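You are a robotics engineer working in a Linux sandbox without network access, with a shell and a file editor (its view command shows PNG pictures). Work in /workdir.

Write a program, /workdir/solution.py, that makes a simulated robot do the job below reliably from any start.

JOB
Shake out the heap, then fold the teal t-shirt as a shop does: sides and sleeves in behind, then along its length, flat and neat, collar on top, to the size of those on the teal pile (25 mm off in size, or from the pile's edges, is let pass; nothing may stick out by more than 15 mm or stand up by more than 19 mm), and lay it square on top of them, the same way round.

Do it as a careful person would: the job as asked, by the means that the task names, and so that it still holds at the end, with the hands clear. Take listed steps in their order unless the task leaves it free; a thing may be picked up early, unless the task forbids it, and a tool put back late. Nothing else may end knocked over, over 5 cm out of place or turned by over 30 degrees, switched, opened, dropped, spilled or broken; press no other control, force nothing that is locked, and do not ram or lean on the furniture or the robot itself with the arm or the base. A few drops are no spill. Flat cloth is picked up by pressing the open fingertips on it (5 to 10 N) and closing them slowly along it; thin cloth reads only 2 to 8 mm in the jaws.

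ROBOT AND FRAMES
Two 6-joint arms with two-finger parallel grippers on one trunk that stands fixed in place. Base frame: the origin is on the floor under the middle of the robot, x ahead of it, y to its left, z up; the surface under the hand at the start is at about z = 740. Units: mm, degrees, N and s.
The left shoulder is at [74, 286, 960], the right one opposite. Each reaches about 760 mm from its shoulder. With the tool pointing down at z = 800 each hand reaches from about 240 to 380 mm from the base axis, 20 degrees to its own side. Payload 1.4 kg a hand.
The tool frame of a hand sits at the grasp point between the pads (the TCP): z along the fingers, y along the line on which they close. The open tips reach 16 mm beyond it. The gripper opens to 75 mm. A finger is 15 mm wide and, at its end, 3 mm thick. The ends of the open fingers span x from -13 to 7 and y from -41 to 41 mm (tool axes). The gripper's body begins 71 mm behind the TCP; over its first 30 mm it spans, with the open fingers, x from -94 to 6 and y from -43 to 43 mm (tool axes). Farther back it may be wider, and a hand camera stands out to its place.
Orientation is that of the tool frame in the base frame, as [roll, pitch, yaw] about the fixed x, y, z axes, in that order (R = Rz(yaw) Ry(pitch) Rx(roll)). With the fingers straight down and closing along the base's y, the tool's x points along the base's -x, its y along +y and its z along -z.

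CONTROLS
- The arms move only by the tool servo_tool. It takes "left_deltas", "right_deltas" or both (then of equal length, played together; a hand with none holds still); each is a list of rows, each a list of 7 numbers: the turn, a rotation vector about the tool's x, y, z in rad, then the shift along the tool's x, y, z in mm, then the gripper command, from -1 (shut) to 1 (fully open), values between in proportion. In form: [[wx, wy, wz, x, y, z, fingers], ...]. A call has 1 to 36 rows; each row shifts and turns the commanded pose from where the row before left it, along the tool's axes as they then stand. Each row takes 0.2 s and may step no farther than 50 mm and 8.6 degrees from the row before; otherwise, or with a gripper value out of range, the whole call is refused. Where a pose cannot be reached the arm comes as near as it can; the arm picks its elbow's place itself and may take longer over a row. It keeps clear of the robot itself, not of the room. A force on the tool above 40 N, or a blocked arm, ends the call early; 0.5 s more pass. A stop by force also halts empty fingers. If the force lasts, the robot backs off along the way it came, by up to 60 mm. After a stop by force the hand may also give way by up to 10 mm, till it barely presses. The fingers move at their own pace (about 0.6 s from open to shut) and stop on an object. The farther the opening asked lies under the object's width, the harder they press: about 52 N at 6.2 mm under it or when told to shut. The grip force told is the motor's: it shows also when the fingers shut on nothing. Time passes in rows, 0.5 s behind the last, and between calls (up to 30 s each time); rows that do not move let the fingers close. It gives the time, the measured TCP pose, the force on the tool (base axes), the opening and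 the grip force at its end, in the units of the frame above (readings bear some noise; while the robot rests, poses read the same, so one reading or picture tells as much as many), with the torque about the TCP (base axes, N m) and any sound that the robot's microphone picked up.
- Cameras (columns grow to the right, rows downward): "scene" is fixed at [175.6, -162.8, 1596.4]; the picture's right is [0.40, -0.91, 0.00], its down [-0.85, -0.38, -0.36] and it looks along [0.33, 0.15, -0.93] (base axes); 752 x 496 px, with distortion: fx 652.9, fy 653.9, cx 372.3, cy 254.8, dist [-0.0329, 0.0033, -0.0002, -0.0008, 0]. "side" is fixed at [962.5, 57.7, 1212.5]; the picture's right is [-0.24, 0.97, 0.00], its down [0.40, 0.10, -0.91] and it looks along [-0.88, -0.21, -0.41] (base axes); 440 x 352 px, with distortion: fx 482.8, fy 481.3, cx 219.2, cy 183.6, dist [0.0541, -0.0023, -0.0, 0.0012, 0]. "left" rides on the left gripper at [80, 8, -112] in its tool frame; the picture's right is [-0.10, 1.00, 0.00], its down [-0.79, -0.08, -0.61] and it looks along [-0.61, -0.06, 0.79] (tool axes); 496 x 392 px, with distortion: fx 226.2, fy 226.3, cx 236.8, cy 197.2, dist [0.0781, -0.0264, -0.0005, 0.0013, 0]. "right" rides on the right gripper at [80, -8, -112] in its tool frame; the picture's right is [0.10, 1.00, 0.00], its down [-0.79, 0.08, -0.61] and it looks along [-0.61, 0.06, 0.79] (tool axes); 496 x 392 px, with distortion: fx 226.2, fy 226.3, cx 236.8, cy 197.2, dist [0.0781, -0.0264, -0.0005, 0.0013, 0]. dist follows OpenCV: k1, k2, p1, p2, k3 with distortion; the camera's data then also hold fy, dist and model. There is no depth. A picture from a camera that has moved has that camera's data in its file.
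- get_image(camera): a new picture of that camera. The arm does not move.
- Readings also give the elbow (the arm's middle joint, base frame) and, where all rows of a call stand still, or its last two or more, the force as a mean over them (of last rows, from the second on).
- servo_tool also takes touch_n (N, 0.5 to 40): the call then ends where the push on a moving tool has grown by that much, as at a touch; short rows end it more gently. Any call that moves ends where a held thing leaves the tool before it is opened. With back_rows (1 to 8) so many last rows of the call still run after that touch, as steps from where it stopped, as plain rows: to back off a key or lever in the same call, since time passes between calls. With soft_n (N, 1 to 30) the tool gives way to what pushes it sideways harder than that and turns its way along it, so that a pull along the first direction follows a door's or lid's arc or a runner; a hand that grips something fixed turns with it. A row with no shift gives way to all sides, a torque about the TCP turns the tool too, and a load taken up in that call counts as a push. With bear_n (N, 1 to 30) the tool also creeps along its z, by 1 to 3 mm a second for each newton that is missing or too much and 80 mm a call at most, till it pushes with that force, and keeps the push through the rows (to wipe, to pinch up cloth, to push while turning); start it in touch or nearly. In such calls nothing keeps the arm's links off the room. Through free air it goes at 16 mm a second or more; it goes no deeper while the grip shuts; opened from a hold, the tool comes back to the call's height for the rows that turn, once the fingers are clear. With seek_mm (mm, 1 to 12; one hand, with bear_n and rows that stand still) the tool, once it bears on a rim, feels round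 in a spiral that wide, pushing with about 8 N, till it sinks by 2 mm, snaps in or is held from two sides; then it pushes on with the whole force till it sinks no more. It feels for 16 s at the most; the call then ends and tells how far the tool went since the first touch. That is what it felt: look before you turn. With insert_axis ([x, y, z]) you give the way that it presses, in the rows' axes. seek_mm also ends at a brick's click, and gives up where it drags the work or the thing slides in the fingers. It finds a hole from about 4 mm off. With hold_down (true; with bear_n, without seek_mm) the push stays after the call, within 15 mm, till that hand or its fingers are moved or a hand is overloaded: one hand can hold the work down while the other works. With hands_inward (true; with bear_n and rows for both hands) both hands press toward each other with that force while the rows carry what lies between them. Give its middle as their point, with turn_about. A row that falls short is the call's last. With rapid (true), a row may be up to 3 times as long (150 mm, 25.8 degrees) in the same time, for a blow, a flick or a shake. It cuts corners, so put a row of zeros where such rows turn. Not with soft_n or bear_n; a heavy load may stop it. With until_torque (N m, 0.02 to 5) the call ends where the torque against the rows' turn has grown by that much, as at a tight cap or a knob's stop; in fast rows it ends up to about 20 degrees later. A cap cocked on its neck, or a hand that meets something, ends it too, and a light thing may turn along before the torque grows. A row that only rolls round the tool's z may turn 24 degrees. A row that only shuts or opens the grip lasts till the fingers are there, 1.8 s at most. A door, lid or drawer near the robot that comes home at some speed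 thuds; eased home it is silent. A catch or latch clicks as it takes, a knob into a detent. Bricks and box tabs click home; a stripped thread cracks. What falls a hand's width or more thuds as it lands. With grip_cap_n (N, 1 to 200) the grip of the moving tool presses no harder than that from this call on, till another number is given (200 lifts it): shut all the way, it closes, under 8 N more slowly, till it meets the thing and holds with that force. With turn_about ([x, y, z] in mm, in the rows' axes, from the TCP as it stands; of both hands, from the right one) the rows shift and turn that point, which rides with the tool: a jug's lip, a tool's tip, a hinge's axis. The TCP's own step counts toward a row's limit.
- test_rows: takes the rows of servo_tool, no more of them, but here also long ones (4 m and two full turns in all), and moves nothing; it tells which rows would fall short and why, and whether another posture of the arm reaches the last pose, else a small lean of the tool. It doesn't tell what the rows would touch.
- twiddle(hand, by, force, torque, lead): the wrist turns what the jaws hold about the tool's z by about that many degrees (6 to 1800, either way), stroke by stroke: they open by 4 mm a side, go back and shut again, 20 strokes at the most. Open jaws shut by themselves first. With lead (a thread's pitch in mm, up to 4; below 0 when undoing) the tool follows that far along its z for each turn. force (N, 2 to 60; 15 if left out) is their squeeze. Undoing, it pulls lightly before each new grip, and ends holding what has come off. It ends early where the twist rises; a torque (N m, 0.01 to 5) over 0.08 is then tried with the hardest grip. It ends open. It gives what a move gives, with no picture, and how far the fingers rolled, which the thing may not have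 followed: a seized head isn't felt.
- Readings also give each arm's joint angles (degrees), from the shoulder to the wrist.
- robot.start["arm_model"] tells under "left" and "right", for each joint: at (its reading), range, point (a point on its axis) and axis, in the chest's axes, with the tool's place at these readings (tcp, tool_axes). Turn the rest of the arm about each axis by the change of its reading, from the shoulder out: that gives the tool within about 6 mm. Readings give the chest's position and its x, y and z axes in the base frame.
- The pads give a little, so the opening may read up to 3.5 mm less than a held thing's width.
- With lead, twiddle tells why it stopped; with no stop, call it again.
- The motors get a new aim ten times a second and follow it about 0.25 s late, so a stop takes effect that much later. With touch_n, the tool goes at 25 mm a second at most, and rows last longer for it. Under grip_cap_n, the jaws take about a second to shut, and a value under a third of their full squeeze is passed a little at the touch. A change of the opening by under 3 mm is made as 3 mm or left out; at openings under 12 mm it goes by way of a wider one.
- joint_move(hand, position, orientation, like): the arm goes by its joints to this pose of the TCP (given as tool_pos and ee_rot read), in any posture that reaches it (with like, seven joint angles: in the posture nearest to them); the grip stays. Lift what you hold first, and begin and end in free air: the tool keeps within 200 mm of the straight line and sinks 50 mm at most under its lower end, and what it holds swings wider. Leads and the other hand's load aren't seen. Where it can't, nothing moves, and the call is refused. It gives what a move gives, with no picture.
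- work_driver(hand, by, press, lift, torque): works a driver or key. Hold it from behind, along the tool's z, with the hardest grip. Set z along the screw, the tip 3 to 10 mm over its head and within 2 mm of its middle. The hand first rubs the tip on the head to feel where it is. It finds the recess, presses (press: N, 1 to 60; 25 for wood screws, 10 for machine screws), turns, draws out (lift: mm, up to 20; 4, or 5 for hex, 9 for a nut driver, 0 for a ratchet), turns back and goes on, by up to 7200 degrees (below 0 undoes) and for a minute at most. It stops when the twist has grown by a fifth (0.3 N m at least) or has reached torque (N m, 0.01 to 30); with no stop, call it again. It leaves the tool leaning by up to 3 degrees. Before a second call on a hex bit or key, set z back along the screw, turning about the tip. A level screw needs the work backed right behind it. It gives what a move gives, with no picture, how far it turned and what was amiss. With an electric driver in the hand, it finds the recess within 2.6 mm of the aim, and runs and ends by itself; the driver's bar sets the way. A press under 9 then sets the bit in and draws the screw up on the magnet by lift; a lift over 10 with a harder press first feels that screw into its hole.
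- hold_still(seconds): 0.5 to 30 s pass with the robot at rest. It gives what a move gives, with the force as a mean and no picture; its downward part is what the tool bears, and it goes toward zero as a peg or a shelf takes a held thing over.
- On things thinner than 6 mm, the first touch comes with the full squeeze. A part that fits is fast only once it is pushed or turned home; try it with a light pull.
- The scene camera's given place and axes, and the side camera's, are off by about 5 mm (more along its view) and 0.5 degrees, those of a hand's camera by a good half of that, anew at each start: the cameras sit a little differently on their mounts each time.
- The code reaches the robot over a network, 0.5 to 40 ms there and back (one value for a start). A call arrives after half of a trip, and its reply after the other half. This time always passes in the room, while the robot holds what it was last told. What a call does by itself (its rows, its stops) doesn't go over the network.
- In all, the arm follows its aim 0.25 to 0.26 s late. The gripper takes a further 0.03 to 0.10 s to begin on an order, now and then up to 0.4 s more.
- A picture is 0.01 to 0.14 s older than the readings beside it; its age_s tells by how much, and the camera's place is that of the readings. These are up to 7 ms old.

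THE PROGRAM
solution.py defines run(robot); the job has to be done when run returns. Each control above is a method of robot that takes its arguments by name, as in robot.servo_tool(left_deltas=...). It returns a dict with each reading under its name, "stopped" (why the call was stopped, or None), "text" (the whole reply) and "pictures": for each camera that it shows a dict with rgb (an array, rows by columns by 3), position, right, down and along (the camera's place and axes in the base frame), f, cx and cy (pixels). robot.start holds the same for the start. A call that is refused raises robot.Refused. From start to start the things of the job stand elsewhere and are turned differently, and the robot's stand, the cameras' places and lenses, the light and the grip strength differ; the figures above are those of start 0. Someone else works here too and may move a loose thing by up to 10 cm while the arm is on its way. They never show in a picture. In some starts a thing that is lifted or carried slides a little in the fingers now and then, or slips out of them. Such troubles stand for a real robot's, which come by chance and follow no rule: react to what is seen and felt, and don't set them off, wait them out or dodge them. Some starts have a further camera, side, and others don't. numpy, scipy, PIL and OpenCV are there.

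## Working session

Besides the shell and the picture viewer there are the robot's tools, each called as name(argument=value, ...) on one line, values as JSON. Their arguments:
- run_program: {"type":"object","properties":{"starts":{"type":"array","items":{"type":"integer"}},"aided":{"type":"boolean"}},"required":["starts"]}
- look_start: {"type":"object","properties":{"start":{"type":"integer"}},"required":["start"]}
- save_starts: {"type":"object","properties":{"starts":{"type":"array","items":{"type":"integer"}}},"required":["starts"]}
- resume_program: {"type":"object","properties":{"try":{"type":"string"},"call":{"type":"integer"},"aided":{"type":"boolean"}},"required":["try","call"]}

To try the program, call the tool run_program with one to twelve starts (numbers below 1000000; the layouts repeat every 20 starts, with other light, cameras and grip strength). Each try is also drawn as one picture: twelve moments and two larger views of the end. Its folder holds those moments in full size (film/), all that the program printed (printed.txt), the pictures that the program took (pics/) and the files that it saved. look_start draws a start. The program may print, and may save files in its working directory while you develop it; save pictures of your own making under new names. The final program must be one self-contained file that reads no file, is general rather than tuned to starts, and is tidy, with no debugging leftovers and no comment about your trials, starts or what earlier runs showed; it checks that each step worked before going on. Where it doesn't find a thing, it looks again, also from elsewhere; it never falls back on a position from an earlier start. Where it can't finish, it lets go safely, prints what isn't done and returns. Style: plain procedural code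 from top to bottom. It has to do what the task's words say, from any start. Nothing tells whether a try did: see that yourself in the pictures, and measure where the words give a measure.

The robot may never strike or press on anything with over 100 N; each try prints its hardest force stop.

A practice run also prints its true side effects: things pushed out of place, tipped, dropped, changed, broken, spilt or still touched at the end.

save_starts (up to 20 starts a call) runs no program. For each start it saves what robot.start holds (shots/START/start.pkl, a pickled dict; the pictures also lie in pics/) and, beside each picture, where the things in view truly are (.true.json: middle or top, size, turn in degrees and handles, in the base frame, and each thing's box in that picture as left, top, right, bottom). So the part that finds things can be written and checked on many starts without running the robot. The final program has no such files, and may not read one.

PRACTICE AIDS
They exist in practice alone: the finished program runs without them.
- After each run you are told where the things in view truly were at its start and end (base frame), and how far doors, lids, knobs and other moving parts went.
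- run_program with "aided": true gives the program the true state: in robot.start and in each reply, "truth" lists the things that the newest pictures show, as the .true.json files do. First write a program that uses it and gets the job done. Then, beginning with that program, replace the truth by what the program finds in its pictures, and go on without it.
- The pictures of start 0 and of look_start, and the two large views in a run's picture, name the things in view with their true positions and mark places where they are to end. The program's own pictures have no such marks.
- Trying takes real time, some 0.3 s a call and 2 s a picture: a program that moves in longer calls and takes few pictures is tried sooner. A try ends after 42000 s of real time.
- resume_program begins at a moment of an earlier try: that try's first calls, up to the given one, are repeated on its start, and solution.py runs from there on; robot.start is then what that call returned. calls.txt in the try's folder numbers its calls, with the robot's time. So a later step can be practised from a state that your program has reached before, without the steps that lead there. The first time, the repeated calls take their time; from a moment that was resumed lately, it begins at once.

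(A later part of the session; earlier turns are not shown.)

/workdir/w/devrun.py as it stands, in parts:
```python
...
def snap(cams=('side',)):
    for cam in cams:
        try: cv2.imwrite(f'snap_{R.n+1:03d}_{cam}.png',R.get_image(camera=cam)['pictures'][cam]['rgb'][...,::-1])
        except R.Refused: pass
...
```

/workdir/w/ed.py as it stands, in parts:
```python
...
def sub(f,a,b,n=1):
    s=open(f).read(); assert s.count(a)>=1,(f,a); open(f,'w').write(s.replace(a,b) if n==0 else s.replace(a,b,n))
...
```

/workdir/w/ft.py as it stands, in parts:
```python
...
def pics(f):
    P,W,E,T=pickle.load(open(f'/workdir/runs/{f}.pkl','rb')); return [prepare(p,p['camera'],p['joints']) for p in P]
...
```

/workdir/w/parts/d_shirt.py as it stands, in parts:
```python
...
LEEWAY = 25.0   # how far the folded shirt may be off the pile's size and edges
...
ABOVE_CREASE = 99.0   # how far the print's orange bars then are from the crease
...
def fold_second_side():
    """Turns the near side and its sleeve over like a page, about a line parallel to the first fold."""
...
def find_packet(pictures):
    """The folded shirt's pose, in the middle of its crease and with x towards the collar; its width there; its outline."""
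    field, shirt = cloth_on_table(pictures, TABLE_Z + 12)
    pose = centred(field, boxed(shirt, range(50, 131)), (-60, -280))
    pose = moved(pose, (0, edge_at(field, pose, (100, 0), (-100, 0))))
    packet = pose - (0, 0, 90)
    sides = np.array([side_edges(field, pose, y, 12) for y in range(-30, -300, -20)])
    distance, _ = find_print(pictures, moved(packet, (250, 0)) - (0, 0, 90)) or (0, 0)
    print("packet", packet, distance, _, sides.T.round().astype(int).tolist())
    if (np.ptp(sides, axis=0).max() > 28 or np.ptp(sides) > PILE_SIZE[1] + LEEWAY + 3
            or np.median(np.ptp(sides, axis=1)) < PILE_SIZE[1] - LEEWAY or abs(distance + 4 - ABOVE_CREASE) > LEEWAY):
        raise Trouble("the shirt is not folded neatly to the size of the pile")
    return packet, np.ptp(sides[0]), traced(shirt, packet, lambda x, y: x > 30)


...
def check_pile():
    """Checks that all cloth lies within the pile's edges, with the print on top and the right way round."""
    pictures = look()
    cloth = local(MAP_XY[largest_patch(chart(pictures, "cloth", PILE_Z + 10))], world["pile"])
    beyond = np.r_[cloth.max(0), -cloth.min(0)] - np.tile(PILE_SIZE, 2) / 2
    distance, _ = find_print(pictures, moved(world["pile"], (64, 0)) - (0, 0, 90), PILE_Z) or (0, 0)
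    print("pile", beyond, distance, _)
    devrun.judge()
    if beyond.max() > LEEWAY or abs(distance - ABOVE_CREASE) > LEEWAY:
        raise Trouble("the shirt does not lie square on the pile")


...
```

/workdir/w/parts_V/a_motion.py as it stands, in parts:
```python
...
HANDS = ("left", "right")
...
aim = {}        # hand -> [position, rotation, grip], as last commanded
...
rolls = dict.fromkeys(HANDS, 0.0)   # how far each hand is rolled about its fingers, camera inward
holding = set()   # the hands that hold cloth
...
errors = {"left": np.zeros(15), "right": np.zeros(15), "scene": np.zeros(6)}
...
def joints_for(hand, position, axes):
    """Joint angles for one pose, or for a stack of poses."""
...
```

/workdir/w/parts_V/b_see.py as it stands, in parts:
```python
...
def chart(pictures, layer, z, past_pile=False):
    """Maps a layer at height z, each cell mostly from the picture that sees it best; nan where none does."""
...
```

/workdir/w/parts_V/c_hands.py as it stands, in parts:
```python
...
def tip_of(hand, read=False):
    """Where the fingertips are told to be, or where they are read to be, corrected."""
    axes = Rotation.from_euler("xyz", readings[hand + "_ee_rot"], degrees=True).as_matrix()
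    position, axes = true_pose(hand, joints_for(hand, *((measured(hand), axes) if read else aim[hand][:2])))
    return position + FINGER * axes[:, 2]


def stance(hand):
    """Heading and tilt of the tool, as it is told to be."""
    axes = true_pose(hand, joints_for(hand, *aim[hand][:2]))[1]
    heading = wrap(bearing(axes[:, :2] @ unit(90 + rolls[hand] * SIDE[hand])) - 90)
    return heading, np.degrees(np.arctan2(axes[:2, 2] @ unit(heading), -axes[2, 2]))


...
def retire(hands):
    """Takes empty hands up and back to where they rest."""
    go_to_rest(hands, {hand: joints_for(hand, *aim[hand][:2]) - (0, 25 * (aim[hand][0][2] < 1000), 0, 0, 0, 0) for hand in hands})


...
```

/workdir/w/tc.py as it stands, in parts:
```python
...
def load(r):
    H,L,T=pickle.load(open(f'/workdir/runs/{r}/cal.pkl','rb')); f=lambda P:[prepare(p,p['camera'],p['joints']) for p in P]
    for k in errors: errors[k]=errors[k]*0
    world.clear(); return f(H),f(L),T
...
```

```bash
cd /workdir && cat w/parts/b_see.py; cat w/ft.py; cat /tmp/t9.py
```

```text
from a_motion import *
# ---------------------------------------------------------------- outlines on the table

TABLE_SIZE = (800.0, 1400.0)
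BOARD_SIZE = (392.0, 322.0)
PILE_SIZE = (372.0, 286.0)
PILE_SIDES = np.array([(130, 143), (-180, 143), (-180, -143), (130, -143)], float)   # its straight edges
PILE_Z = TABLE_Z + 47
# Landmarks: their size, the layer of a picture that shows their edge, its height and its least step.
TABLE = {"table": (TABLE_SIZE, "light", TABLE_Z, 0.12)}
BOARD = {"board": (BOARD_SIZE, "wood", TABLE_Z + 5, 0.35)}

# The map of the table top: cell size, and the place of every cell.
CELL = 2.5
MAP_ORIGIN = np.array([50.0, -1000.0])
MAP_XY = MAP_ORIGIN + CELL * np.moveaxis(np.mgrid[:440, :640], 0, -1)


def rectangle(length, width):
    return np.array([(-1, -1), (1, -1), (1, 1), (-1, 1), (-1, -1)]) * (length / 2, width / 2)


def turned(points, degrees):
    c, s = unit(degrees)
    return np.asarray(points, float) @ np.array([[c, s], [-s, c]])


def placed(points, pose):
    """From a thing's own frame to the base frame; pose is x, y and turn."""
    return turned(points, pose[2]) + pose[:2]


def local(points, pose):
    return turned(np.asarray(points, float) - pose[:2], -pose[2])


def inside(points, pose, size, margin=0):
    return (np.abs(local(points, pose)) < np.array(size) / 2 - margin).all(-1)


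def beads(corners, spacing):
    """Points along a counter-clockwise line of corners, and their outward normals."""
    points, normals = [], []
    for a, b in zip(corners[:-1], corners[1:]):
        length = np.linalg.norm(b - a)
        count = max(1, round(length / spacing))
        points += [a + (b - a) * (k + 0.5) / count for k in range(count)]
        normals += [turned((b - a) / length, -90)] * count
    return np.array(points), np.array(normals)


def on_map(field, points):
    cells = (np.asarray(points, float) - MAP_ORIGIN) / CELL
    return ndimage.map_coordinates(np.asarray(field, np.float32), np.moveaxis(cells, -1, 0).reshape(2, -1),
                                   order=1).reshape(cells.shape[:-1])


def slopes_of(field, band):
    """The field's gradient on a map of half the size, smoothed over band mm; nan counts as no slope."""
    slopes = np.gradient(cv2.GaussianBlur(np.asarray(field, np.float32), (5, 5), 1)[::2, ::2])
    return np.array([cv2.GaussianBlur(np.nan_to_num(slope), (0, 0), band / CELL / 2) for slope in slopes])


def best_poses(slopes, points, normals, turns):
    """For each turn, the place where a field falls off most across the outline; best first."""
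    shape = (384, 480)
    spectra = np.fft.rfft2(slopes, shape)
    found = []
    for turn in turns:
        cells = np.round(turned(points, turn) / (2 * CELL)).astype(int) % shape
        kernel = np.zeros((2, *shape), np.float32)
        np.add.at(kernel, (slice(None), *cells.T), -turned(normals, turn).T)
        score = np.fft.irfft2((spectra * np.fft.rfft2(kernel).conj()).sum(0), shape)
        score = score[:slopes.shape[1], :slopes.shape[2]]
        cell = np.unravel_index(score.argmax(), score.shape)
        found.append((score[cell], np.array([*(MAP_ORIGIN + 2 * CELL * np.array(cell)), turn])))
    return [pose for _, pose in sorted(found, key=lambda item: -item[0])]


def edge_offsets(value_at, points, normals, reach, least, most=np.inf):
    """How far along each normal the value falls most steeply, down to most under its peak; nan where it does not."""
    steps = np.arange(-reach - 4, reach + 4.01, 1.0)
    values = value_at(points[:, None] + normals[:, None] * steps[:, None])
    values = np.maximum(values, np.fmax.reduce(values, axis=1, keepdims=True) - most)
    falls = ndimage.gaussian_filter1d(values[:, :-8] - values[:, 8:], 1.5, axis=1)
    best = np.nan_to_num(falls).argmax(1)
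    sure = (falls[np.arange(len(best)), best] > least) & (best > 0) & (best < falls.shape[1] - 1)
    return np.where(sure, steps[best + 4], np.nan)


def settle(field, points, normals, pose, reaches=(25, 12, 8)):
    """Draws an outline onto the field's edge; gives the pose and what is left at each point."""
    def offsets(reach):
        return edge_offsets(lambda p: on_map(field, p), placed(points, pose), turned(normals, pose[2]), reach, 0.3)

    pose = np.array(pose, float)
    for reach in reaches:
        off = offsets(reach)
        sure = np.isfinite(off)
        if sure.sum() < 5:
            break
        across = turned(normals[sure], pose[2])
        goal = placed(points[sure], pose) + across * off[sure, None]
        pose = pose + least_squares(
            lambda step: np.r_[((placed(points[sure], pose + step) - goal) * across).sum(1), 0.05 * step],
            np.zeros(3), loss="cauchy", f_scale=reach / 3).x
    return pose, offsets(30)


# ---------------------------------------------------------------- seeing

# Two postures of both arms; their four pictures cover the part of the table that is in reach.
VIEWS = ({"left": (2, 25, 79, 71, -43, -100), "right": (52, -2, 91, 74, -28, -106)},
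         {"left": (-55, 3, 69, 79, 37, 110), "right": (-16, 24, 60, 82, -24, -110)})
# Lower views, like the stances of the work, that serve to calibrate the arms: left x, y, heading, tilt.
NEAR_VIEWS = ((300, 300, 0, 0), (600, 300, 0, 30), (300, 200, 60, 0), (350, 330, -70, 0))
# What the shut gripper hides of its own camera's picture, in focal lengths from the centre.
GRIPPER_SHADOW = np.array([(-0.08, -0.22), (0.08, -0.22), (0.38, 0.22), (0.44, 0.41), (0.86, 0.45),
                           (0.86, 1.5), (-0.86, 1.5), (-0.86, 0.45), (-0.44, 0.41), (-0.38, 0.22)])
BEAM = (160.0, 440.0, 900.0)   # how far the robot's own beam reaches ahead, sideways and up

# How large each part of a camera's error is likely to be.
HAND_SPREAD = np.array([0.5, 0.5, 0.5, 3.5, 1.5, 3.5, 2.5, 2.5, 2.5, 0.3, 0.3, 0.3, 2, 2, 2.5])
SPREAD = {"left": HAND_SPREAD, "right": HAND_SPREAD, "scene": np.array([0.35, 0.35, 0.35, 3.5, 3.5, 3.5])}

world = dict.fromkeys(("table", "board", "pile"), np.zeros(3))   # the poses of things, as last seen


def prepare(picture, camera, joints=None):
    """Adds to a picture its brightness, tealness and woodness, and how far each pixel is from its rims."""
    rgb = picture["rgb"].astype(np.float32)
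    clear = np.ones(rgb.shape[:2], np.uint8)
    if camera in HANDS:
        shadow = GRIPPER_SHADOW * picture["f"] + (picture["cx"], picture["cy"])
        cv2.fillPoly(clear, [shadow.round().astype(np.int32)], 0)
    bright, spread = rgb.mean(2), np.ptp(rgb, axis=2)
    plain = (clear > 0) & (spread < 0.35 * bright)
    white = np.median(rgb[plain & (bright >= np.percentile(bright[plain], 60))], axis=0)
    red, green, blue = np.moveaxis(cv2.GaussianBlur(rgb / white, (0, 0), 0.6), -1, 0)
    light = np.log((red + green + blue) / 3 + 0.05)
    teal = np.clip((np.minimum(green, 1.15 * blue) - red) / (green + red + 0.08) / 0.27, 0, 1)
    return {**picture, "camera": camera, "joints": joints,
            "colour": np.dstack([red, green, blue]),
            "light": light, "teal": teal,
            "cloth": np.where((teal < 0.4) & (light < -1.1), np.float32("nan"), teal),
            "wood": np.clip((red - blue) / (red + blue + 0.15) / 0.27, 0, 1),
            "clear": cv2.distanceTransform(np.pad(clear, 1), cv2.DIST_L2, 3)[1:-1, 1:-1]}


def eye(picture, error=None):
    """True place and axes of the camera that took a picture."""
    camera = picture["camera"]
    error = errors[camera] if error is None else error
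    place, axes = np.array(picture["position"]), np.array([picture["right"], picture["down"], picture["along"]]).T
    if camera in HANDS:
        read_tool, read_axes = pose_for(camera, picture["joints"])
        true_tool, true_axes = true_pose(camera, picture["joints"], error)
        turn = true_axes @ read_axes.T
        place, axes = true_tool + turn @ (place - read_tool), turn @ axes
    return place + axes @ error[-3:], axes @ cv2.Rodrigues(np.radians(error[-6:-3]))[0]


def in_picture(picture, layer, points, z, error=None):
    """A layer of the picture at points of a level plane; nan where these are not in view."""
    place, axes = eye(picture, error)
    rays = (points - place[:2]) @ axes[:2] + (z - place[2]) * axes[2]
    x, y = np.moveaxis(np.clip(rays[..., :2] / np.maximum(rays[..., 2:], 1), -1.4, 1.4), -1, 0)
    k1, k2, p1, p2, k3 = picture["dist"]
    r2 = x * x + y * y
    scale = 1 + k1 * r2 + k2 * r2 ** 2 + k3 * r2 ** 3
    u = (picture["f"] * (x * scale + 2 * p1 * x * y + p2 * (r2 + 2 * x * x)) + picture["cx"]).astype(np.float32)
    v = (picture["fy"] * (y * scale + p1 * (r2 + 2 * y * y) + 2 * p2 * x * y) + picture["cy"]).astype(np.float32)
    passing = place[:2] + (points - place[:2]) * (place[2] - BEAM[2]) / (place[2] - z)
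    hidden = (np.minimum(passing, points)[..., 0] < BEAM[0]) & (np.abs(passing[..., 1]) < BEAM[1])
    values = cv2.remap(picture[layer], u, v, cv2.INTER_LINEAR)
    values[hidden | (r2 > 1.95) | (cv2.remap(picture["clear"], u, v, cv2.INTER_LINEAR) < 2)] = np.nan
    return values


def chart(pictures, layer, z, past_pile=False):
    """Maps a layer at height z, each cell mostly from the picture that sees it best; nan where none does."""
    total, weights = 0, 0
    for picture in pictures:
        place, _ = eye(picture)
        slant = np.linalg.norm(MAP_XY - place[:2], axis=-1) / (place[2] - z)
        margin = np.nan_to_num(in_picture(picture, "clear", MAP_XY, z))
        values = in_picture(picture, layer, MAP_XY, z)
        weight = np.minimum(margin / 15, 1) ** 2 / (0.4 + slant ** 2) ** 4
        if past_pile:
            for height in (z, PILE_Z):
                passing = place[:2] + (MAP_XY - place[:2]) * (place[2] - height) / (place[2] - z)
                weight *= ~inside(passing, world["board"], BOARD_SIZE, -5)
        weight = (weight[..., None] if values.ndim == 3 else weight) * np.isfinite(values)
        total, weights = total + weight * np.nan_to_num(values), weights + weight
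    return (total / np.where(weights > 1e-8, weights, np.nan)).astype(np.float32)


def sightings(picture, landmarks, reach):
    """Rays to where a picture shows the landmarks' edges, with the points of the edges that they belong to."""
    place, axes = eye(picture)
    for name, (size, layer, z, least) in landmarks.items():
        points, normals = beads(rectangle(*size), 12)
        where, across = placed(points, world[name]), turned(normals, world[name][2])
        most = 0.3 if name == "table" and reach > 15 else np.inf   # beyond the table there are stronger edges
        off = edge_offsets(lambda p: in_picture(picture, layer, p, z), where, across, reach, least, most)
        rays = np.c_[where + across * off[:, None], np.full(len(off), z)] - place
        pixel = np.maximum((rays ** 2).sum(1) / (place[2] - z) / 230, 1.2)
        shaded = (normals[:, 0] > 0.5) & (name == "table")   # the wall's shadow blurs the far edge
        sure = pixel < 9
        yield name, z, rays[sure] @ axes, points[sure], normals[sure], (pixel + 12 * shaded)[sure]


def align(pictures, landmarks, reaches, cameras=()):
    """Adjusts the landmarks' poses, and these cameras' errors, till all pictures agree on the landmarks' edges.

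    Gives the number of sightings that then agree."""
    unknowns = {**{camera: errors[camera] for camera in cameras}, **{name: world[name] for name in landmarks}}
    state = np.concatenate(list(unknowns.values()))
    cuts = np.cumsum([len(value) for value in unknowns.values()])[:-1]
    prior = np.diag(np.concatenate([SPREAD[camera] ** -2 for camera in cameras] + [np.zeros(3 * len(landmarks))]))

    def misfit(values):
        trial, terms = dict(zip(unknowns, np.split(values, cuts))), []
        for picture, edges in zip(pictures, seen):
            place, axes = eye(picture, trial.get(picture["camera"]))
            for name, z, rays, points, normals, pixel in edges:
                rays = rays @ axes.T
                hits = place[:2] + rays[:, :2] * (z - place[2]) / rays[:, 2:]
                terms.append(((local(hits, trial[name]) - points) * normals).sum(1) / pixel)
        return np.concatenate(terms)

    for reach in reaches:
        seen = [list(sightings(picture, landmarks, reach)) for picture in pictures]
        off = misfit(state)
        slopes = np.array([misfit(state + nudge) - off for nudge in 0.01 * np.eye(len(state))]).T / 0.01
        step = np.zeros(len(state))
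        for tolerance in np.geomspace(reach / 3, max(0.5, reach / 12), 12):
            weighted = slopes.T * 0.3 / tolerance ** 2 / (1 + ((off + slopes @ step) / tolerance) ** 2)
            step = -np.linalg.solve(weighted @ slopes + prior + 1e-3 * np.eye(len(state)),
                                    weighted @ off + prior @ state)
        state = state + step
        for name, value in zip(unknowns, np.split(state, cuts)):
            (errors if name in errors else world)[name] = value
    return np.sum(np.abs(misfit(state)) < 1)


def best_wrist(pictures, landmarks):
    """Tries all likely offsets of a wrist and gives those that show the landmarks' edges best."""
    trials = np.mgrid[-9:9.1:1, -4:4.1:1, -10:10.1:1.25].reshape(3, -1).T @ np.eye(3, len(HAND_SPREAD), 3)
    oddness = ((trials / HAND_SPREAD) ** 2).sum(1)
    trials, score = trials[oddness < 10], -oddness[oddness < 10] / 4
    for name, (size, layer, z, least) in landmarks.items():
        points, normals = beads(rectangle(*size), 25)
        where, across = placed(points, world[name]), turned(normals, world[name][2])
        line = where[:, None] + across[:, None] * np.array([-35, -12, 12])[:, None]
        for index, trial in enumerate(trials):
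            for picture in pictures:
                deep, inside, outside = in_picture(picture, layer, line, z, trial).T
                score[index] += np.nansum(np.clip((inside - outside) / least, 0, 2) * (deep > outside))
    return trials[score.argmax()]


def calibrate(high, low, nudge):
    """Finds the table, the board, and how the arms and cameras truly stand; gives the share of the edges that agree."""
    errors.update({camera: 0 * error for camera, error in errors.items()})
    slopes = sum(slopes_of(in_picture(picture, "light", MAP_XY, TABLE_Z), 20) for picture in high)
    world["table"] = best_poses(slopes, *beads(rectangle(*TABLE_SIZE), 20), range(-30, 31, 2))[0] + nudge
    align(high, TABLE, (80, 60, 40, 20), errors)
    slopes = sum(slopes_of(in_picture(picture, "teal", MAP_XY, PILE_Z), 15) for picture in high)
    world["board"] = best_poses(slopes, *beads(rectangle(*PILE_SIZE), 10), range(-44, 45, 2))[0]
    align(high, TABLE | BOARD, (35, 20), errors)
    for hand in HANDS:
        errors[hand] = best_wrist([picture for picture in high if picture["camera"] == hand], TABLE | BOARD)
    agreeing = align(high + low, TABLE | BOARD, (30, 25, 20, 12, 8, 6, 6), errors)
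    return agreeing / sum(len(edge[2]) for picture in high + low for edge in sightings(picture, TABLE | BOARD, 30))


def find_board(pictures):
    """Finds the board, and the pile that lies loose on it: its top is what is teal in all pictures."""
    wood = np.where(inside(MAP_XY, world["table"], TABLE_SIZE, -40), chart(pictures, "wood", TABLE_Z + 5), np.nan)
    world["board"] = best_poses(slopes_of(wood, 5), *beads(rectangle(*BOARD_SIZE), 10), range(-44, 45, 2))[0]
    align(pictures, BOARD, (15, 8, 6))
    top = np.fmin.reduce([in_picture(picture, "teal", MAP_XY, PILE_Z - 9) for picture in pictures])
    world["pile"], _ = settle(top, *beads(PILE_SIDES, 8), world["board"], (70, 40, 20, 10))


def take_picture(camera):
    joints = joints_for(camera, *aim[camera][:2]) if camera in HANDS else None
    return prepare(robot.get_image(camera=camera)["pictures"][camera], camera, joints)


def look(hands=HANDS):
    """Pictures of the table from above, by the cameras of these empty hands."""
    pictures = []
    for view in VIEWS:
        sweep({hand: [view[hand]] for hand in hands}, grip=-1, rest=1)
        pictures += [take_picture(hand) for hand in hands]
    go_to_rest(hands)
    return pictures


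def find_bearings():
    """Looks from above and from nearby, and calibrates by what is seen."""
    high, low = [take_picture("scene")] + look(), []
    for x, y, heading, tilt in NEAR_VIEWS:
        sweep({hand: [joints_for(hand, np.array([x, y * SIDE[hand], 940.0]), tool_axes(heading * SIDE[hand], tilt))]
               for hand in HANDS}, rest=1)
        low += [take_picture(hand) for hand in HANDS]
    go_to_rest(HANDS)
    nudges = ((0, 0, 0), (35, 0, 0), (-35, 0, 0), (0, 35, 0), (0, -35, 0))
    if not any(calibrate(high, low, nudge) > 0.83 for nudge in nudges):
        raise Trouble("the table and the pile are not seen clearly")
    find_board(high[1:])
"""ft.py state 'code': run code on the fake robot"""
import sys,pickle,types; sys.path[:0]=['/workdir/w','/workdir/w/parts']
import fake, devrun
from d_shirt import *
import d_shirt as d
def setup(st):
    global r
    S=pickle.load(open(f'/workdir/runs/{st}.pkl','rb')); world.update(S['world']); errors.update(S['errors'])
    r=fake.Fake(); devrun.setall('robot',r); readings.update(r.start); devrun.MODS[2].devrun=d.devrun=types.SimpleNamespace(judge=lambda:0,keep=lambda *a:0,snap=lambda *a:print({h:(tip_of(h),joints_for(h,*aim[h][:2])) for h in HANDS}))
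    for h in HANDS: aim[h]=[measured(h),None,1.0]; adopt_measured(h); adrift.clear()
def pics(f):
    P,W,E,T=pickle.load(open(f'/workdir/runs/{f}.pkl','rb')); return [prepare(p,p['camera'],p['joints']) for p in P]
if __name__=='__main__': setup(sys.argv[1]); exec(sys.argv[2])
import glob,re,c_hands,sc
d.devrun.keep=lambda *a:0; d.devrun.judge=lambda:d.devrun.snap(); V=1
d.devrun.snap=lambda *a:V and print('   ',*[(tip_of(h),np.array(stance(h))) for h in HANDS])
def setw(f): W,E=pickle.load(open(f'runs/{f}.pkl','rb'))[1:3]; world.update(W); errors.update(E); holding.clear(); d.look=lambda *a:pics(f)
for a,b in (('089_start224/look_274','089_start224/look_342'),('089_start232/look_289','089_start232/look_392'),('083_start165/look_240','083_start165/look_283')):
    setw(a); d.move_board=lambda g,*a:(print(g),setw(b)); stack(); print('pat'); pat_flat()
setw('089_start224/look_044'); find_board(d.look()); take_heap(); d.devrun.snap()
```

```bash
cd /workdir && for d in runs/092_*; do echo $d; grep -hE "^(.{0,14})?(packet|pile|widths|strip|fold|lay|side|overlap)" $d/log.txt | cut -c1-260; done
```

```text
runs/092_start176
lay 290 490 767.9079265284851
lay 725 75 767.9079265284851
lay 290 645 408.64989066775723
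lay 800 250 408.64989066775723
side 611.0453572754666
lay 290 540 611.0453572754666
lay 795 45 611.0453572754666
MARK take_one_side 129 04:05:16
fold [(191.0, -100), (168.0, -500)] slack [-19.4  -2.5] [636.1 298.4   1. ]
strip [678.9 307.8  -2.3] [678.9 307.8  -2.3]
MARK fold_second_side 150 04:12:16
widths [276.5, 287.5, 291.5]
overlap -40 79.0 -1.2765241683261683
overlap -10.0 94.0 -1.577515130120945
overlap 0.0 {'left': -3.280768058161299, 'right': 3.280768058161299}
overlap (98.0, -0.05337711069418339)
MARK fold_length 212 04:38:15
packet [375.   14.    6.2] 97.0 -0.09529616724738683 [[-149, -146, -146, -146, -146, -146, -146, -147, -147, -147, -146, -145, -145, -137], [147, 147, 146, 147, 148, 149, 149, 150, 149, 147, 148, 145, 144, 134]]
packet [612.4  53.2   1.8] 91.0 -0.15391986062717747 [[-148, -148, -149, -148, -147, -145, -145, -146, -145, -145, -145, -143, -142, -133], [146, 149, 148, 148, 147, 149, 149, 150, 150, 148, 146, 145, 143, 134]]
pile [-10.9  34.4  16.6   8.6] 104.0 0.25261324041812044
check_pile: the shirt does not lie square on the pile
pile [-10.9  32.2  16.8   7.5] 104.5 0.2568011257035649
check_pile: the shirt does not lie square on the pile
lay 290 490 767.0359598440749
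lay 725 75 767.0359598440749
lay 290 645 388.58693979540345
lay 800 250 388.58693979540345
side 639.6797447260869
lay 290 540 639.6797447260869
lay 795 45 639.6797447260869
MARK take_one_side 624 05:55:47
side 645.0673804366608
lay 290 540 645.0673804366608
lay 795 45 645.0673804366608
fold [(152.0, -100), (152.0, -500)] slack [-37.6   2.1] [679.9 303.4  -2.3]
strip [677.9 303.5  -2.3] [677.9 303.5  -2.3]
MARK fold_second_side 666 06:01:57
widths [266.5, 283.0, 280.5]
overlap -40 96.0 7.716196868223321
overlap -35.5 96.5 6.954791160408218
overlap -30.5 {'left': 16.16040029171071, 'right': -16.16040029171071}
overlap (97.0, 0.05939551089863135)
MARK fold_length 728 06:10:32
packet [371.2  20.7   2. ] 97.0 0.02508710801393644 [[-163, -146, -147, -147, -148, -147, -147, -146, -146, -145, -145, -144, -144, -138], [148, 147, 147, 147, 148, 148, 149, 150, 150, 145, 146, 149, 143, 139]]
packet [614.   33.    0.3] 95.0 0.07429779522802651 [[-146, -149, -150, -151, -150, -148, -148, -148, -146, -145, -143, -142, -142, -141], [149, 150, 149, 150, 151, 149, 149, 148, 147, 146, 146, 149, 147, 139]]
pile [-9.1 31.4 11.9  9. ] 108.5 -0.021896707943219577
check_pile: the shirt does not lie square on the pile
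pile [-9.1 29.8 12.2  9.2] 109.0 -0.0255209906372698
check_pile: the shirt does not lie square on the pile
runs/092_start261
lay 290 490 772.336757667823
lay 725 75 772.336757667823
lay 290 645 423.9944941041905
lay 800 250 423.9944941041905
side 599.8254759862299
lay 290 540 599.8254759862299
lay 795 45 599.8254759862299
MARK take_one_side 136 04:12:14
fold [(151.0, -100), (146.0, -500)] slack [-12.1   3.5] [683.9 305.   -0.3]
strip [682.1 306.9  -1. ] [682.1 306.9  -2.5]
MARK fold_second_side 157 04:21:46
widths [260.5, 288.5, 298.5]
overlap -40 65.5 -2.725135231122905
overlap 10.25 96.5 -3.1501194841760376
overlap 15.25 {'left': -7.28949275362333, 'right': 7.28949275362333}
overlap (96.5, -0.06541501976284624)
MARK fold_length 219 04:45:33
packet [387.5 -13.7   3.6] 97.0 -0.055411655874191765 [[-149, -148, -147, -146, -145, -144, -144, -145, -146, -144, -144, -144, -145, -145], [148, 147, 147, 148, 147, 149, 152, 154, 153, 150, 151, 149, 147, 139]]
packet [619.2   0.5   3.1] 89.0 -0.1038205980066459 [[-148, -149, -150, -149, -150, -149, -148, -149, -148, -146, -145, -143, -145, -146], [145, 150, 151, 147, 149, 151, 152, 153, 154, 150, 150, 148, 145, 138]]
pile [-6.8 25.4 14.   5.4] 102.0 -0.02604529616724774
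check_pile: the shirt does not lie square on the pile
pile [-6.8 25.4 11.8  5.4] 102.0 -0.024477351916376903
check_pile: the shirt does not lie square on the pile
lay 290 490 767.93576171466
lay 725 75 767.93576171466
runs/092_start267
lay 290 490 772.2797477279374
lay 725 75 772.2797477279374
lay 290 645 411.912436831052
lay 800 250 411.912436831052
side 588.5528310497969
lay 290 540 588.5528310497969
lay 795 45 588.5528310497969
MARK take_one_side 151 04:31:34
fold [(178.0, -100), (149.0, -500)] slack [-15.6  -6.6] [643.7 262.8   2. ]
strip [674.9 274.8  -2.1] [674.9 274.8  -2.1]
MARK fold_second_side 172 04:39:47
widths [285.0, 287.5, 287.0]
overlap -40 82.5 -1.3425578997402834
overlap -15.25 98.5 -0.3992737248298328
overlap -14.25 {'left': -2.1443891550521794, 'right': 2.1443891550521794}
overlap (99.0, -0.03573454339194494)
MARK fold_length 234 05:08:14
packet [376.4 -26.1   0.7] 101.0 -0.0309617918313571 [[-152, -150, -149, -148, -147, -146, -145, -144, -143, -143, -144, -144, -142, -139], [151, 150, 149, 149, 147, 147, 147, 147, 147, 147, 146, 146, 140, 138]]
packet [612.  -24.4  -0.8] 97.0 -0.058504173081597985 [[-151, -149, -149, -150, -150, -149, -147, -145, -145, -144, -142, -145, -143, -138], [149, 149, 147, 146, 147, 147, 146, 144, 145, 146, 147, 147, 140, 138]]
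pile [ 5.4 21.3  5.6  7.9] 107.0 -0.006692406692407668
MARK check_pile 434 05:31:10
runs/092_start274
lay 290 490 800.2198430506572
lay 725 75 800.2198430506572
lay 290 645 411.0696312905857
lay 800 250 411.0696312905857
side 637.0553710743363
lay 290 540 637.0553710743363
lay 795 45 637.0553710743363
MARK take_one_side 137 04:10:26
fold [(149.0, -100), (155.0, -500)] slack [-4.9  6.5] [687.6 314.1  -0.8]
strip [681.1 311.9   0.1] [681.1 311.9  -2.4]
MARK fold_second_side 159 04:20:17
widths [280.5, 281.5, 286.5]
overlap -40 88.0 6.3843092392481
overlap -23.5 99.0 4.435057375775635
overlap -23.5 {'left': 12.437051031294466, 'right': -12.437051031294466}
overlap (98.0, 0.013039355144618191)
MARK fold_length 221 04:49:27
packet [396.9  53.6  -0.7] 97.0 0.025187617260788903 [[-151, -145, -141, -139, -139, -140, -142, -142, -142, -139, -137, -136, -123, -135], [141, 141, 141, 142, 142, 142, 143, 142, 141, 140, 138, 136, 134, 123]]
packet [625.5  56.3  -0.3] 92.0 -0.10715979137031688 [[-142, -145, -145, -144, -144, -143, -142, -141, -141, -139, -137, -126, -124, -135], [143, 145, 146, 145, 144, 144, 143, 142, 141, 140, 137, 135, 131, 125]]
pile [ 1.1 24.8 21.5  7.6] 112.0 0.1896358543417354
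MARK check_pile 423 05:21:27
runs/092_start278
lay 290 490 755.0009543971364
lay 725 75 755.0009543971364
lay 290 645 425.2285302830653
lay 800 250 425.2285302830653
side 608.6150320816023
lay 290 540 608.6150320816023
lay 795 45 608.6150320816023
MARK take_one_side 223 04:08:04
fold [(170.0, -100), (161.0, -500)] slack [-17.9   4.6] [653.  304.3  -0.6]
strip [671.3 307.5  -1.9] [671.3 307.5  -1.9]
MARK fold_second_side 244 04:16:38
widths [292.5, 295.0, 301.5]
overlap -40 93.5 4.661520737388422
overlap -31.75 95.0 3.77220815609587
overlap -23.75 {'left': 9.97807172230775, 'right': -9.97807172230775}
overlap (102.0, 0.0049833887043177864)
MARK fold_length 307 04:47:02
packet [381.4  18.7   3.4] 99.0 -0.051958063521431494 [[-152, -150, -150, -150, -150, -149, -148, -148, -148, -148, -147, -146, -145, -130], [150, 150, 150, 150, 150, 150, 150, 149, 149, 149, 149, 149, 148, 138]]
packet [614.5  44.3   0.2] 93.0 -0.1581848384173964 [[-151, -150, -151, -151, -151, -149, -147, -147, -146, -145, -144, -143, -142, -128], [150, 150, 150, 150, 150, 150, 149, 150, 149, 148, 147, 147, 143, 137]]
pile [ 1.6 28.5 18.2 14.5] 111.0 0.16866791744840604
check_pile: the shirt does not lie square on the pile
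pile [ 1.6 30.3 18.2 14.3] 110.5 0.17256097560975633
check_pile: the shirt does not lie square on the pile
lay 290 490 774.6613342496986
lay 725 75 774.6613342496986
lay 290 645 395.5737532890479
lay 800 250 395.5737532890479
side 622.9716704956732
lay 290 540 622.9716704956732
lay 795 45 622.9716704956732
MARK take_one_side 720 06:04:52
side 638.1824201041551
lay 290 540 638.1824201041551
lay 795 45 638.1824201041551
fold [(153.0, -100), (144.0, -500)] slack [-31.2  -3. ] [676.1 310.4   0.2]
strip [677.4 313.9  -1.1] [677.4 313.9  -2. ]
MARK fold_second_side 762 06:11:21
widths [289.5, 289.5, 282.5]
overlap -40 105.5 8.645427893695436
overlap -40.0 108.5 8.373998544219779
overlap -40.0 {'left': 18.951472795497292, 'right': -18.951472795497292}
overlap (107.0, 0.09995623153517709)
MARK fold_length 825 06:20:30
packet [364.  28.   3.] 102.5 0.041463414634146586 [[-161, -153, -150, -151, -152, -152, -152, -152, -150, -149, -148, -146, -144, -139], [154, 151, 151, 150, 149, 148, 148, 146, 147, 150, 154, 148, 144, 139]]
packet [365.2  27.7   3.1] 102.5 0.03310104529616714 [[-160, -154, -151, -152, -152, -153, -152, -152, -151, -150, -148, -147, -144, -139], [154, 152, 151, 150, 149, 148, 148, 146, 147, 150, 154, 147, 145, 139]]
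packet [613.2  46.2   1.4] 101.0 0.044686411149826015 [[-149, -149, -150, -148, -146, -146, -147, -146, -146, -145, -145, -144, -143, -141], [149, 149, 150, 150, 148, 147, 147, 147, 146, 148, 153, 150, 143, 140]]
pile [-18.3  31.7  18.5  17. ] 110.0 0.005209906372696326
check_pile: the shirt does not lie square on the pile
pile [-18.3  31.7  19.4  17. ] 110.0 0.01215644820295858
check_pile: the shirt does not lie square on the pile
runs/092_start282
lay 290 490 746.8989312379688
lay 725 75 746.8989312379688
lay 290 645 400.83434413964227
lay 800 250 400.83434413964227
side 592.9185329477427
lay 290 540 592.9185329477427
lay 795 45 592.9185329477427
MARK take_one_side 127 04:16:22
fold [(146.0, -100), (139.0, -500)] slack [-1.1 13.1] [689.3 299.6  -1.7]
strip [683.2 302.5  -2.7] [683.2 302.5  -2.7]
MARK fold_second_side 148 04:27:40
widths [278.0, 281.0, 289.0]
overlap -40 89.0 3.079398602750151
overlap -25.0 97.0 1.0181479983162083
overlap -21.0 {'left': 4.936369773519292, 'right': -4.936369773519292}
overlap (97.5, 0.02534843205574923)
MARK fold_length 210 04:54:23
packet [365.8   7.3   6.2] 99.0 -0.03196864111498245 [[-145, -143, -144, -144, -145, -146, -146, -146, -146, -144, -144, -140, -135, -132], [146, 144, 142, 141, 139, 139, 139, 138, 138, 136, 135, 134, 135, 135]]
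packet [615.   39.8   3.5] 91.0 -0.06263066202090564 [[-142, -143, -147, -147, -147, -147, -147, -148, -147, -145, -146, -144, -135, -129], [144, 144, 141, 140, 140, 139, 139, 139, 139, 135, 135, 134, 133, 134]]
pile [ 9.3 19.6 12.8  4.2] 114.0 0.13856275303643734
MARK check_pile 412 05:23:26
```

```bash
cd /workdir/w && cat ed.py && PYTHONPATH=. python3 - <<'E'
from ed import *
sub(D,'''    if (np.ptp(sides, axis=0).max() > 28 or np.ptp(sides) > PILE_SIZE[1] + LEEWAY + 3
            or np.median(np.ptp(sides, axis=1)) < PILE_SIZE[1] - LEEWAY or abs(distance + 4 - ABOVE_CREASE) > LEEWAY):
''','''    width = np.median(np.ptp(sides, axis=1)) + 8   # it spreads when it is patted flat
    if (np.ptp(sides, axis=0).max() > 28 or np.ptp(sides) > PILE_SIZE[1] + LEEWAY
            or max(abs(width - PILE_SIZE[1]), abs(distance + 4 - ABOVE_CREASE)) > LEEWAY):
''')
sub(D,'chart(pictures, "cloth", PILE_Z + 10)','chart(pictures, "cloth", PILE_Z + 17)')
E
cd /workdir; cat w/fake.py; cat > /tmp/t10.py <<'E'
import glob,re,c_hands
d.devrun.keep=lambda *a:0; d.devrun.judge=lambda:d.devrun.snap(); V=1
d.devrun.snap=lambda *a:V and print('   ',*[(tip_of(h),np.array(stance(h))) for h in HANDS])
def setw(f): W,E=pickle.load(open(f'runs/{f}.pkl','rb'))[1:3]; world.update(W); errors.update(E); holding.clear(); d.look=lambda *a:pics(f)
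oc=d.carry
def cc(paths,*a,**k):
    oc(paths,*a,**k); print('     carry',*[(h,tip_of(h),np.array(stance(h)),joints_for(h,*aim[h][:2])) for h in paths])
d.carry=cc
for a in ('092_start176/look_138','092_start261/look_145','092_start267/look_160','092_start274/look_146','092_start278/look_232','092_start282/look_136'):
    print(a); setw(a); rolls.update(left=0,right=0)
    try: fold_second_side()
    except Trouble as t: print('TROUBLE',t); holding.clear(); retire(HANDS)
E
python3 w/ft.py 077_start130/st/116 "$(cat /tmp/t10.py)" 2>&1 | cut -c1-330
```

```text
import re
def sub(f,a,b,n=1):
    s=open(f).read(); assert s.count(a)>=1,(f,a); open(f,'w').write(s.replace(a,b) if n==0 else s.replace(a,b,n))
def fn(f,name,text):
    s=open(f).read(); m=re.search(r'^def %s\(.*?(\n\n\n|\Z)'%name,s,flags=re.S|re.M); assert m,(f,name)
    open(f,'w').write(s[:m.start()]+(text.strip('\n')+('\n\n\n' if m.end()<len(s) else '\n') if text else '')+s[m.end():])
A,B,C,D=['/workdir/w/parts/'+n+'.py' for n in('a_motion','b_see','c_hands','d_shirt')]
"""a robot that just follows, to catch errors in the code"""
import sys,pickle,os; sys.path.insert(0,'/workdir/w'); sys.path.insert(0,'/workdir/w/parts')
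from a_motion import *
import a_motion as c
class Fake:
    class Refused(Exception): pass
    def __init__(s,length=640):
        s.p={h:list(pose_for(h,REST[h]))+[1.] for h in HANDS}; s.t=0; s.start=s.rd(); s.L=length
    def rd(s):
        r={'stopped':None,'text':'','time_s':round(s.t,1)}
        P={h:s.p[h][0].copy() for h in HANDS}
        if len(holding)==2:
            d=P['left']-P['right']; n=np.linalg.norm(d)
            if n>s.L: P['left']-=d/n*(n-s.L)/2; P['right']+=d/n*(n-s.L)/2
        for h in HANDS:
            r[h+'_tool_pos']=P[h]; r[h+'_ee_rot']=Rotation.from_matrix(s.p[h][1]).as_euler('xyz',degrees=True); r[h+'_grip_width']=max(3.0,37.5*(s.p[h][2]+1)); r[h+'_contact_force']=[0,0,max(0,749-P[h][2])*.3]
        return r
    def servo_tool(s,rapid=False,**k):
        import caps; worst=(999,)
        for i in range(len(k.get('left_deltas') or k.get('right_deltas'))):
          worst=min(worst,caps.clearance(*[joints_for(h,*s.p[h][:2]) for h in HANDS])+(i,s.p['left'][0].round(),s.p['right'][0].round()),key=lambda w:w[0])
          for h in HANDS:
            for row in k.get(h+'_deltas',[])[i:i+1]:
                assert np.linalg.norm(row[3:6])<(150 if rapid else 50) and np.degrees(np.linalg.norm(row[:3]))<(25.8 if rapid else 8.6),row
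                p,A,g=s.p[h]; s.p[h]=[p+A@row[3:6],A@Rotation.from_rotvec(row[:3]).as_matrix(),row[6]]
                q=joints_for(h,*s.p[h][:2]); assert np.linalg.norm(pose_for(h,q)[0]-s.p[h][0])<.5 and (q>JOINT_LOW-4).all() and (q<JOINT_HIGH+4).all(),(h,q)
        if worst[0]<30: print('   CLASH?',round(worst[0]),*worst[1:])
        s.t+=.5+.2*len(k.get('left_deltas') or k.get('right_deltas')); return s.rd()
092_start176/look_138
inspect [636.1 298.4  -0.1] 1.0 [625.8 291.    1.9] 1.0
print 0.0
fold [(191.0, -100), (168.0, -500)] slack [-19.4  -2.5] [636.1 298.4   1. ]
strip [693.9 307.2  -2.3] [693.9 307.2  -3.9]
     carry ('left', array([401.2, 291.3, 748. ]), array([-90.1,   0. ]), array([ -9.6,  31.7, 117.9,  27.8,   0.5,  81.6])) ('right', array([ 299.2, -199.8,  748. ]), array([103.9,  -0. ]), array([ 35.8,  18.1, 139.8,  16.3,   0.2, -70.7]))
     carry ('right', array([ 458.1, -170.5,  800. ]), array([17.7,  0. ]), array([ 24.7,  40.2,  87.9,  46.1,   0.2, -55.7]))
    (array([401.2, 291.3, 748. ]), array([-90.1,   0. ])) (array([ 458.1, -170.5,  800. ]), array([17.7,  0. ]))
     carry ('left', array([704.4, 270.7, 760. ]), array([-2.3, 27. ]), array([-7.5, 74.1, 40.2, 36.3,  3. , 86.5])) ('right', array([ 747.7, -233.2,  767. ]), array([-17.3,  45. ]), array([ 15.1,  79.2,  37.3,  17.6, -22.2, -68.5]))
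     carry ('left', array([749.4, 270.7, 940. ]), array([-2.3, 45. ]), array([-7.3, 62.6, 32.4, 37.5,  4.2, 87.6])) ('right', array([ 772.7, -233.2,  947. ]), array([-12.3,  57. ]), array([ 14.7,  63.5,  37. ,  19.8, -22.4, -77.1]))
092_start261/look_145
inspect [683.9 305.   -1.8] 0.9090909090909091 [692.8 285.7  -1.1] 0.8
print 0.0
fold [(151.0, -100), (146.0, -500)] slack [-12.1   3.5] [683.9 305.   -0.3]
strip [697.1 306.7  -1. ] [697.1 306.7  -4.3]
     carry ('left', array([450.3, 308.9, 748. ]), array([-91.8, -12. ]), array([-10.3,  45. ,  98.3,  39.6,  11.7,  81.9])) ('right', array([ 314. , -181.3,  748. ]), array([100.9,   0. ]), array([ 34.8,  24.1, 131. ,  22.4,  -0.2, -65.7]))
     carry ('right', array([ 463.4, -152.3,  800. ]), array([19.,  0.]), array([ 25.5,  45.6,  79. ,  52.9,  -0.2, -53.1]))
    (array([450.3, 308.9, 748. ]), array([-91.8, -12. ])) (array([ 463.4, -152.3,  800. ]), array([19.,  0.]))
     carry ('left', array([664.4, 293. , 760. ]), array([14., 45.]), array([-9.1, 60.6, 79.9, -2. , 16.3, 74. ])) ('right', array([ 734.7, -215.6,  767. ]), array([-16.,  45.]), array([ 16.2,  81.1,  33.9,  22.3, -22.5, -65.6]))
     carry ('left', array([709.4, 293. , 940. ]), array([19., 48.]), array([-9.5, 59.2, 41.2, 36.5, 21. , 70.8])) ('right', array([ 759.7, -215.6,  947. ]), array([-11.,  57.]), array([ 15.8,  65. ,  34.6,  23.9, -22.7, -74.2]))
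092_start267/look_160
inspect [643.7 262.8   1.2] 1.0 [647.4 252.4   1.7] 0.9777777777777777
print 0.0
fold [(178.0, -100), (149.0, -500)] slack [-15.6  -6.6] [643.7 262.8   2. ]
strip [689.9 274.2  -2.1] [689.9 274.2  -3.4]
     carry ('left', array([409.9, 249.5, 748. ]), array([-88.8,   0. ]), array([-14.5,  35.9, 110.4,  33.2,  -1. ,  71.9])) ('right', array([ 314. , -239.3,  748. ]), array([103.7,   0. ]), array([ 23.3,  16.6, 141.8,  16.7,   1.8, -75.8]))
     carry ('right', array([ 462. , -208.1,  800. ]), array([17.9,  0. ]), array([ 17.9,  37.9,  91.4,  45.7,   1.8, -55.4]))
    (array([409.9, 249.5, 748. ]), array([-88.8,   0. ])) (array([ 462. , -208.1,  800. ]), array([17.9,  0. ]))
     carry ('left', array([687.5, 232.9, 760. ]), array([ 7.9, 30. ]), array([-12.2,  73.6,  42.4,  35. ,   9.1,  70.2])) ('right', array([ 732.4, -267.4,  767. ]), array([-17.1,  39. ]), array([ 10. ,  75.1,  41.4,  22.9, -15.1, -63.7]))
     carry ('left', array([732.5, 232.9, 940. ]), array([ 7.9, 48. ]), array([-12.7,  63.3,  32.9,  37.2,  14.6,  73.7])) ('right', array([ 757.4, -267.4,  947. ]), array([-12.1,  51. ]), array([  9.9,  60.5,  37.7,  28.1, -15.4, -71.3]))
092_start274/look_146
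inspect [687.6 314.1  -1.5] 1.0 [694.4 310.1  -1.4] 0.9777777777777777
print 0.0
fold [(149.0, -100), (155.0, -500)] slack [-4.9  6.5] [687.6 314.1  -0.8]
strip [696.1 311.9   0.1] [696.1 311.9  -4.1]
     carry ('left', array([451.7, 324.1, 748. ]), array([-91.5,   0. ]), array([ -2.3,  41.5, 100.5,  38.2,  -1. ,  86.4])) ('right', array([ 298.3, -165.4,  748. ]), array([100.6,   0. ]), array([ 38.2,  25.6, 129.3,  24.5,   1.1, -65.3]))
     carry ('right', array([ 459.3, -137. ,  800. ]), array([20.1,  0. ]), array([ 27.1,  48.1,  74.4,  56.9,   1.1, -55.9]))
    (array([451.7, 324.1, 748. ]), array([-91.5,   0. ])) (array([ 459.3, -137. ,  800. ]), array([20.1,  0. ]))
     carry ('left', array([662.4, 308.8, 760. ]), array([ 0.1, 21. ]), array([-3.2, 70.1, 45.7, 43.4,  0.2, 84.2])) ('right', array([ 752.5, -201.3,  767. ]), array([-9.9, 51. ]), array([ 16.5,  84.9,  30.6,  16. , -19.4, -75.7]))
     carry ('left', array([707.4, 308.8, 940. ]), array([ 0.1, 39. ]), array([-3.2, 56.7, 39.8, 44.8,  1.2, 84.7])) ('right', array([ 777.5, -201.3,  947. ]), array([ 0.1, 60. ]), array([ 14.3,  65.6,  36.4,  18.2, -11.5, -85.9]))
092_start278/look_232
inspect [653.  304.3  -2.1] 1.0 [641.9 292.1   0.4] 0.9777777777777777
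print 0.0
fold [(170.0, -100), (161.0, -500)] slack [-17.9   4.6] [653.  304.3  -0.6]
strip [686.3 307.   -1.9] [686.3 307.   -3. ]
     carry ('left', array([417. , 302.6, 748. ]), array([-92.1,   0. ]), array([ -5.8,  35.8, 111.1,  33.6,  -1.3,  83.8])) ('right', array([ 305.3, -194.7,  748. ]), array([102.4,   0. ]), array([ 35.7,  20.6, 136.5,  17.6,   0.2, -71.1]))
     carry ('right', array([ 459.9, -162.7,  800. ]), array([18.1,  0. ]), array([ 25.5,  42.2,  84.7,  47.8,   0.2, -57.1]))
    (array([417. , 302.6, 748. ]), array([-92.1,   0. ])) (array([ 459.9, -162.7,  800. ]), array([18.1,  0. ]))
     carry ('left', array([676., 289., 760.]), array([-1.9, 24. ]), array([-4.9, 71. , 45.5, 40. ,  0. , 84.8])) ('right', array([ 743.3, -220.7,  767. ]), array([-16.9,  45. ]), array([ 16.3,  80.7,  34.3,  19.8, -22.8, -69.7]))
     carry ('left', array([721., 289., 940.]), array([-1.9, 42. ]), array([-4.8, 58.3, 39. , 41.2,  0.8, 85.4])) ('right', array([ 768.3, -220.7,  947. ]), array([-11.9,  57. ]), array([ 15.9,  64.6,  35.1,  21.3, -23.1, -78.5]))
092_start282/look_136
inspect [689.3 299.6  -2.4] 1.0 [690.2 294.5  -1.8] 1.0
print 0.0
fold [(146.0, -100), (139.0, -500)] slack [-1.1 13.1] [689.3 299.6  -1.7]
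strip [698.2 301.8  -2.7] [698.2 301.8  -4.4]
     carry ('left', array([454.6, 300.9, 748. ]), array([-92.4,  -9. ]), array([ -8.7,  42.7, 100.6,  36.7,   8.2,  75.5])) ('right', array([ 310.9, -196.8,  748. ]), array([100.2,  -0. ]), array([ 32.5,  20.8, 136.1,  18.8,   0.4, -66.8]))
     carry ('right', array([ 462. , -168.3,  800. ]), array([17.3,  0. ]), array([ 23.5,  42.2,  85. ,  48.5,   0.4, -52.8]))
    (array([454.6, 300.9, 748. ]), array([-92.4,  -9. ])) (array([ 462. , -168.3,  800. ]), array([17.3,  0. ]))
     carry ('left', array([661.6, 285.1, 760. ]), array([12.3, 21. ]), array([-6.2, 73.5, 38.9, 46.5,  5.9, 64.6])) ('right', array([ 736. , -232.4,  767. ]), array([-17.7,  42. ]), array([ 14.4,  80.6,  33.1,  24.7, -20.4, -64. ]))
     carry ('left', array([706.6, 285.1, 940. ]), array([12.3, 42. ]), array([-7.6, 57.5, 40. , 41.3, 12.7, 67. ])) ('right', array([ 761. , -232.4,  947. ]), array([-12.7,  57. ]), array([ 14.5,  61.3,  41.9,  18.6, -22.1, -73.4]))
```

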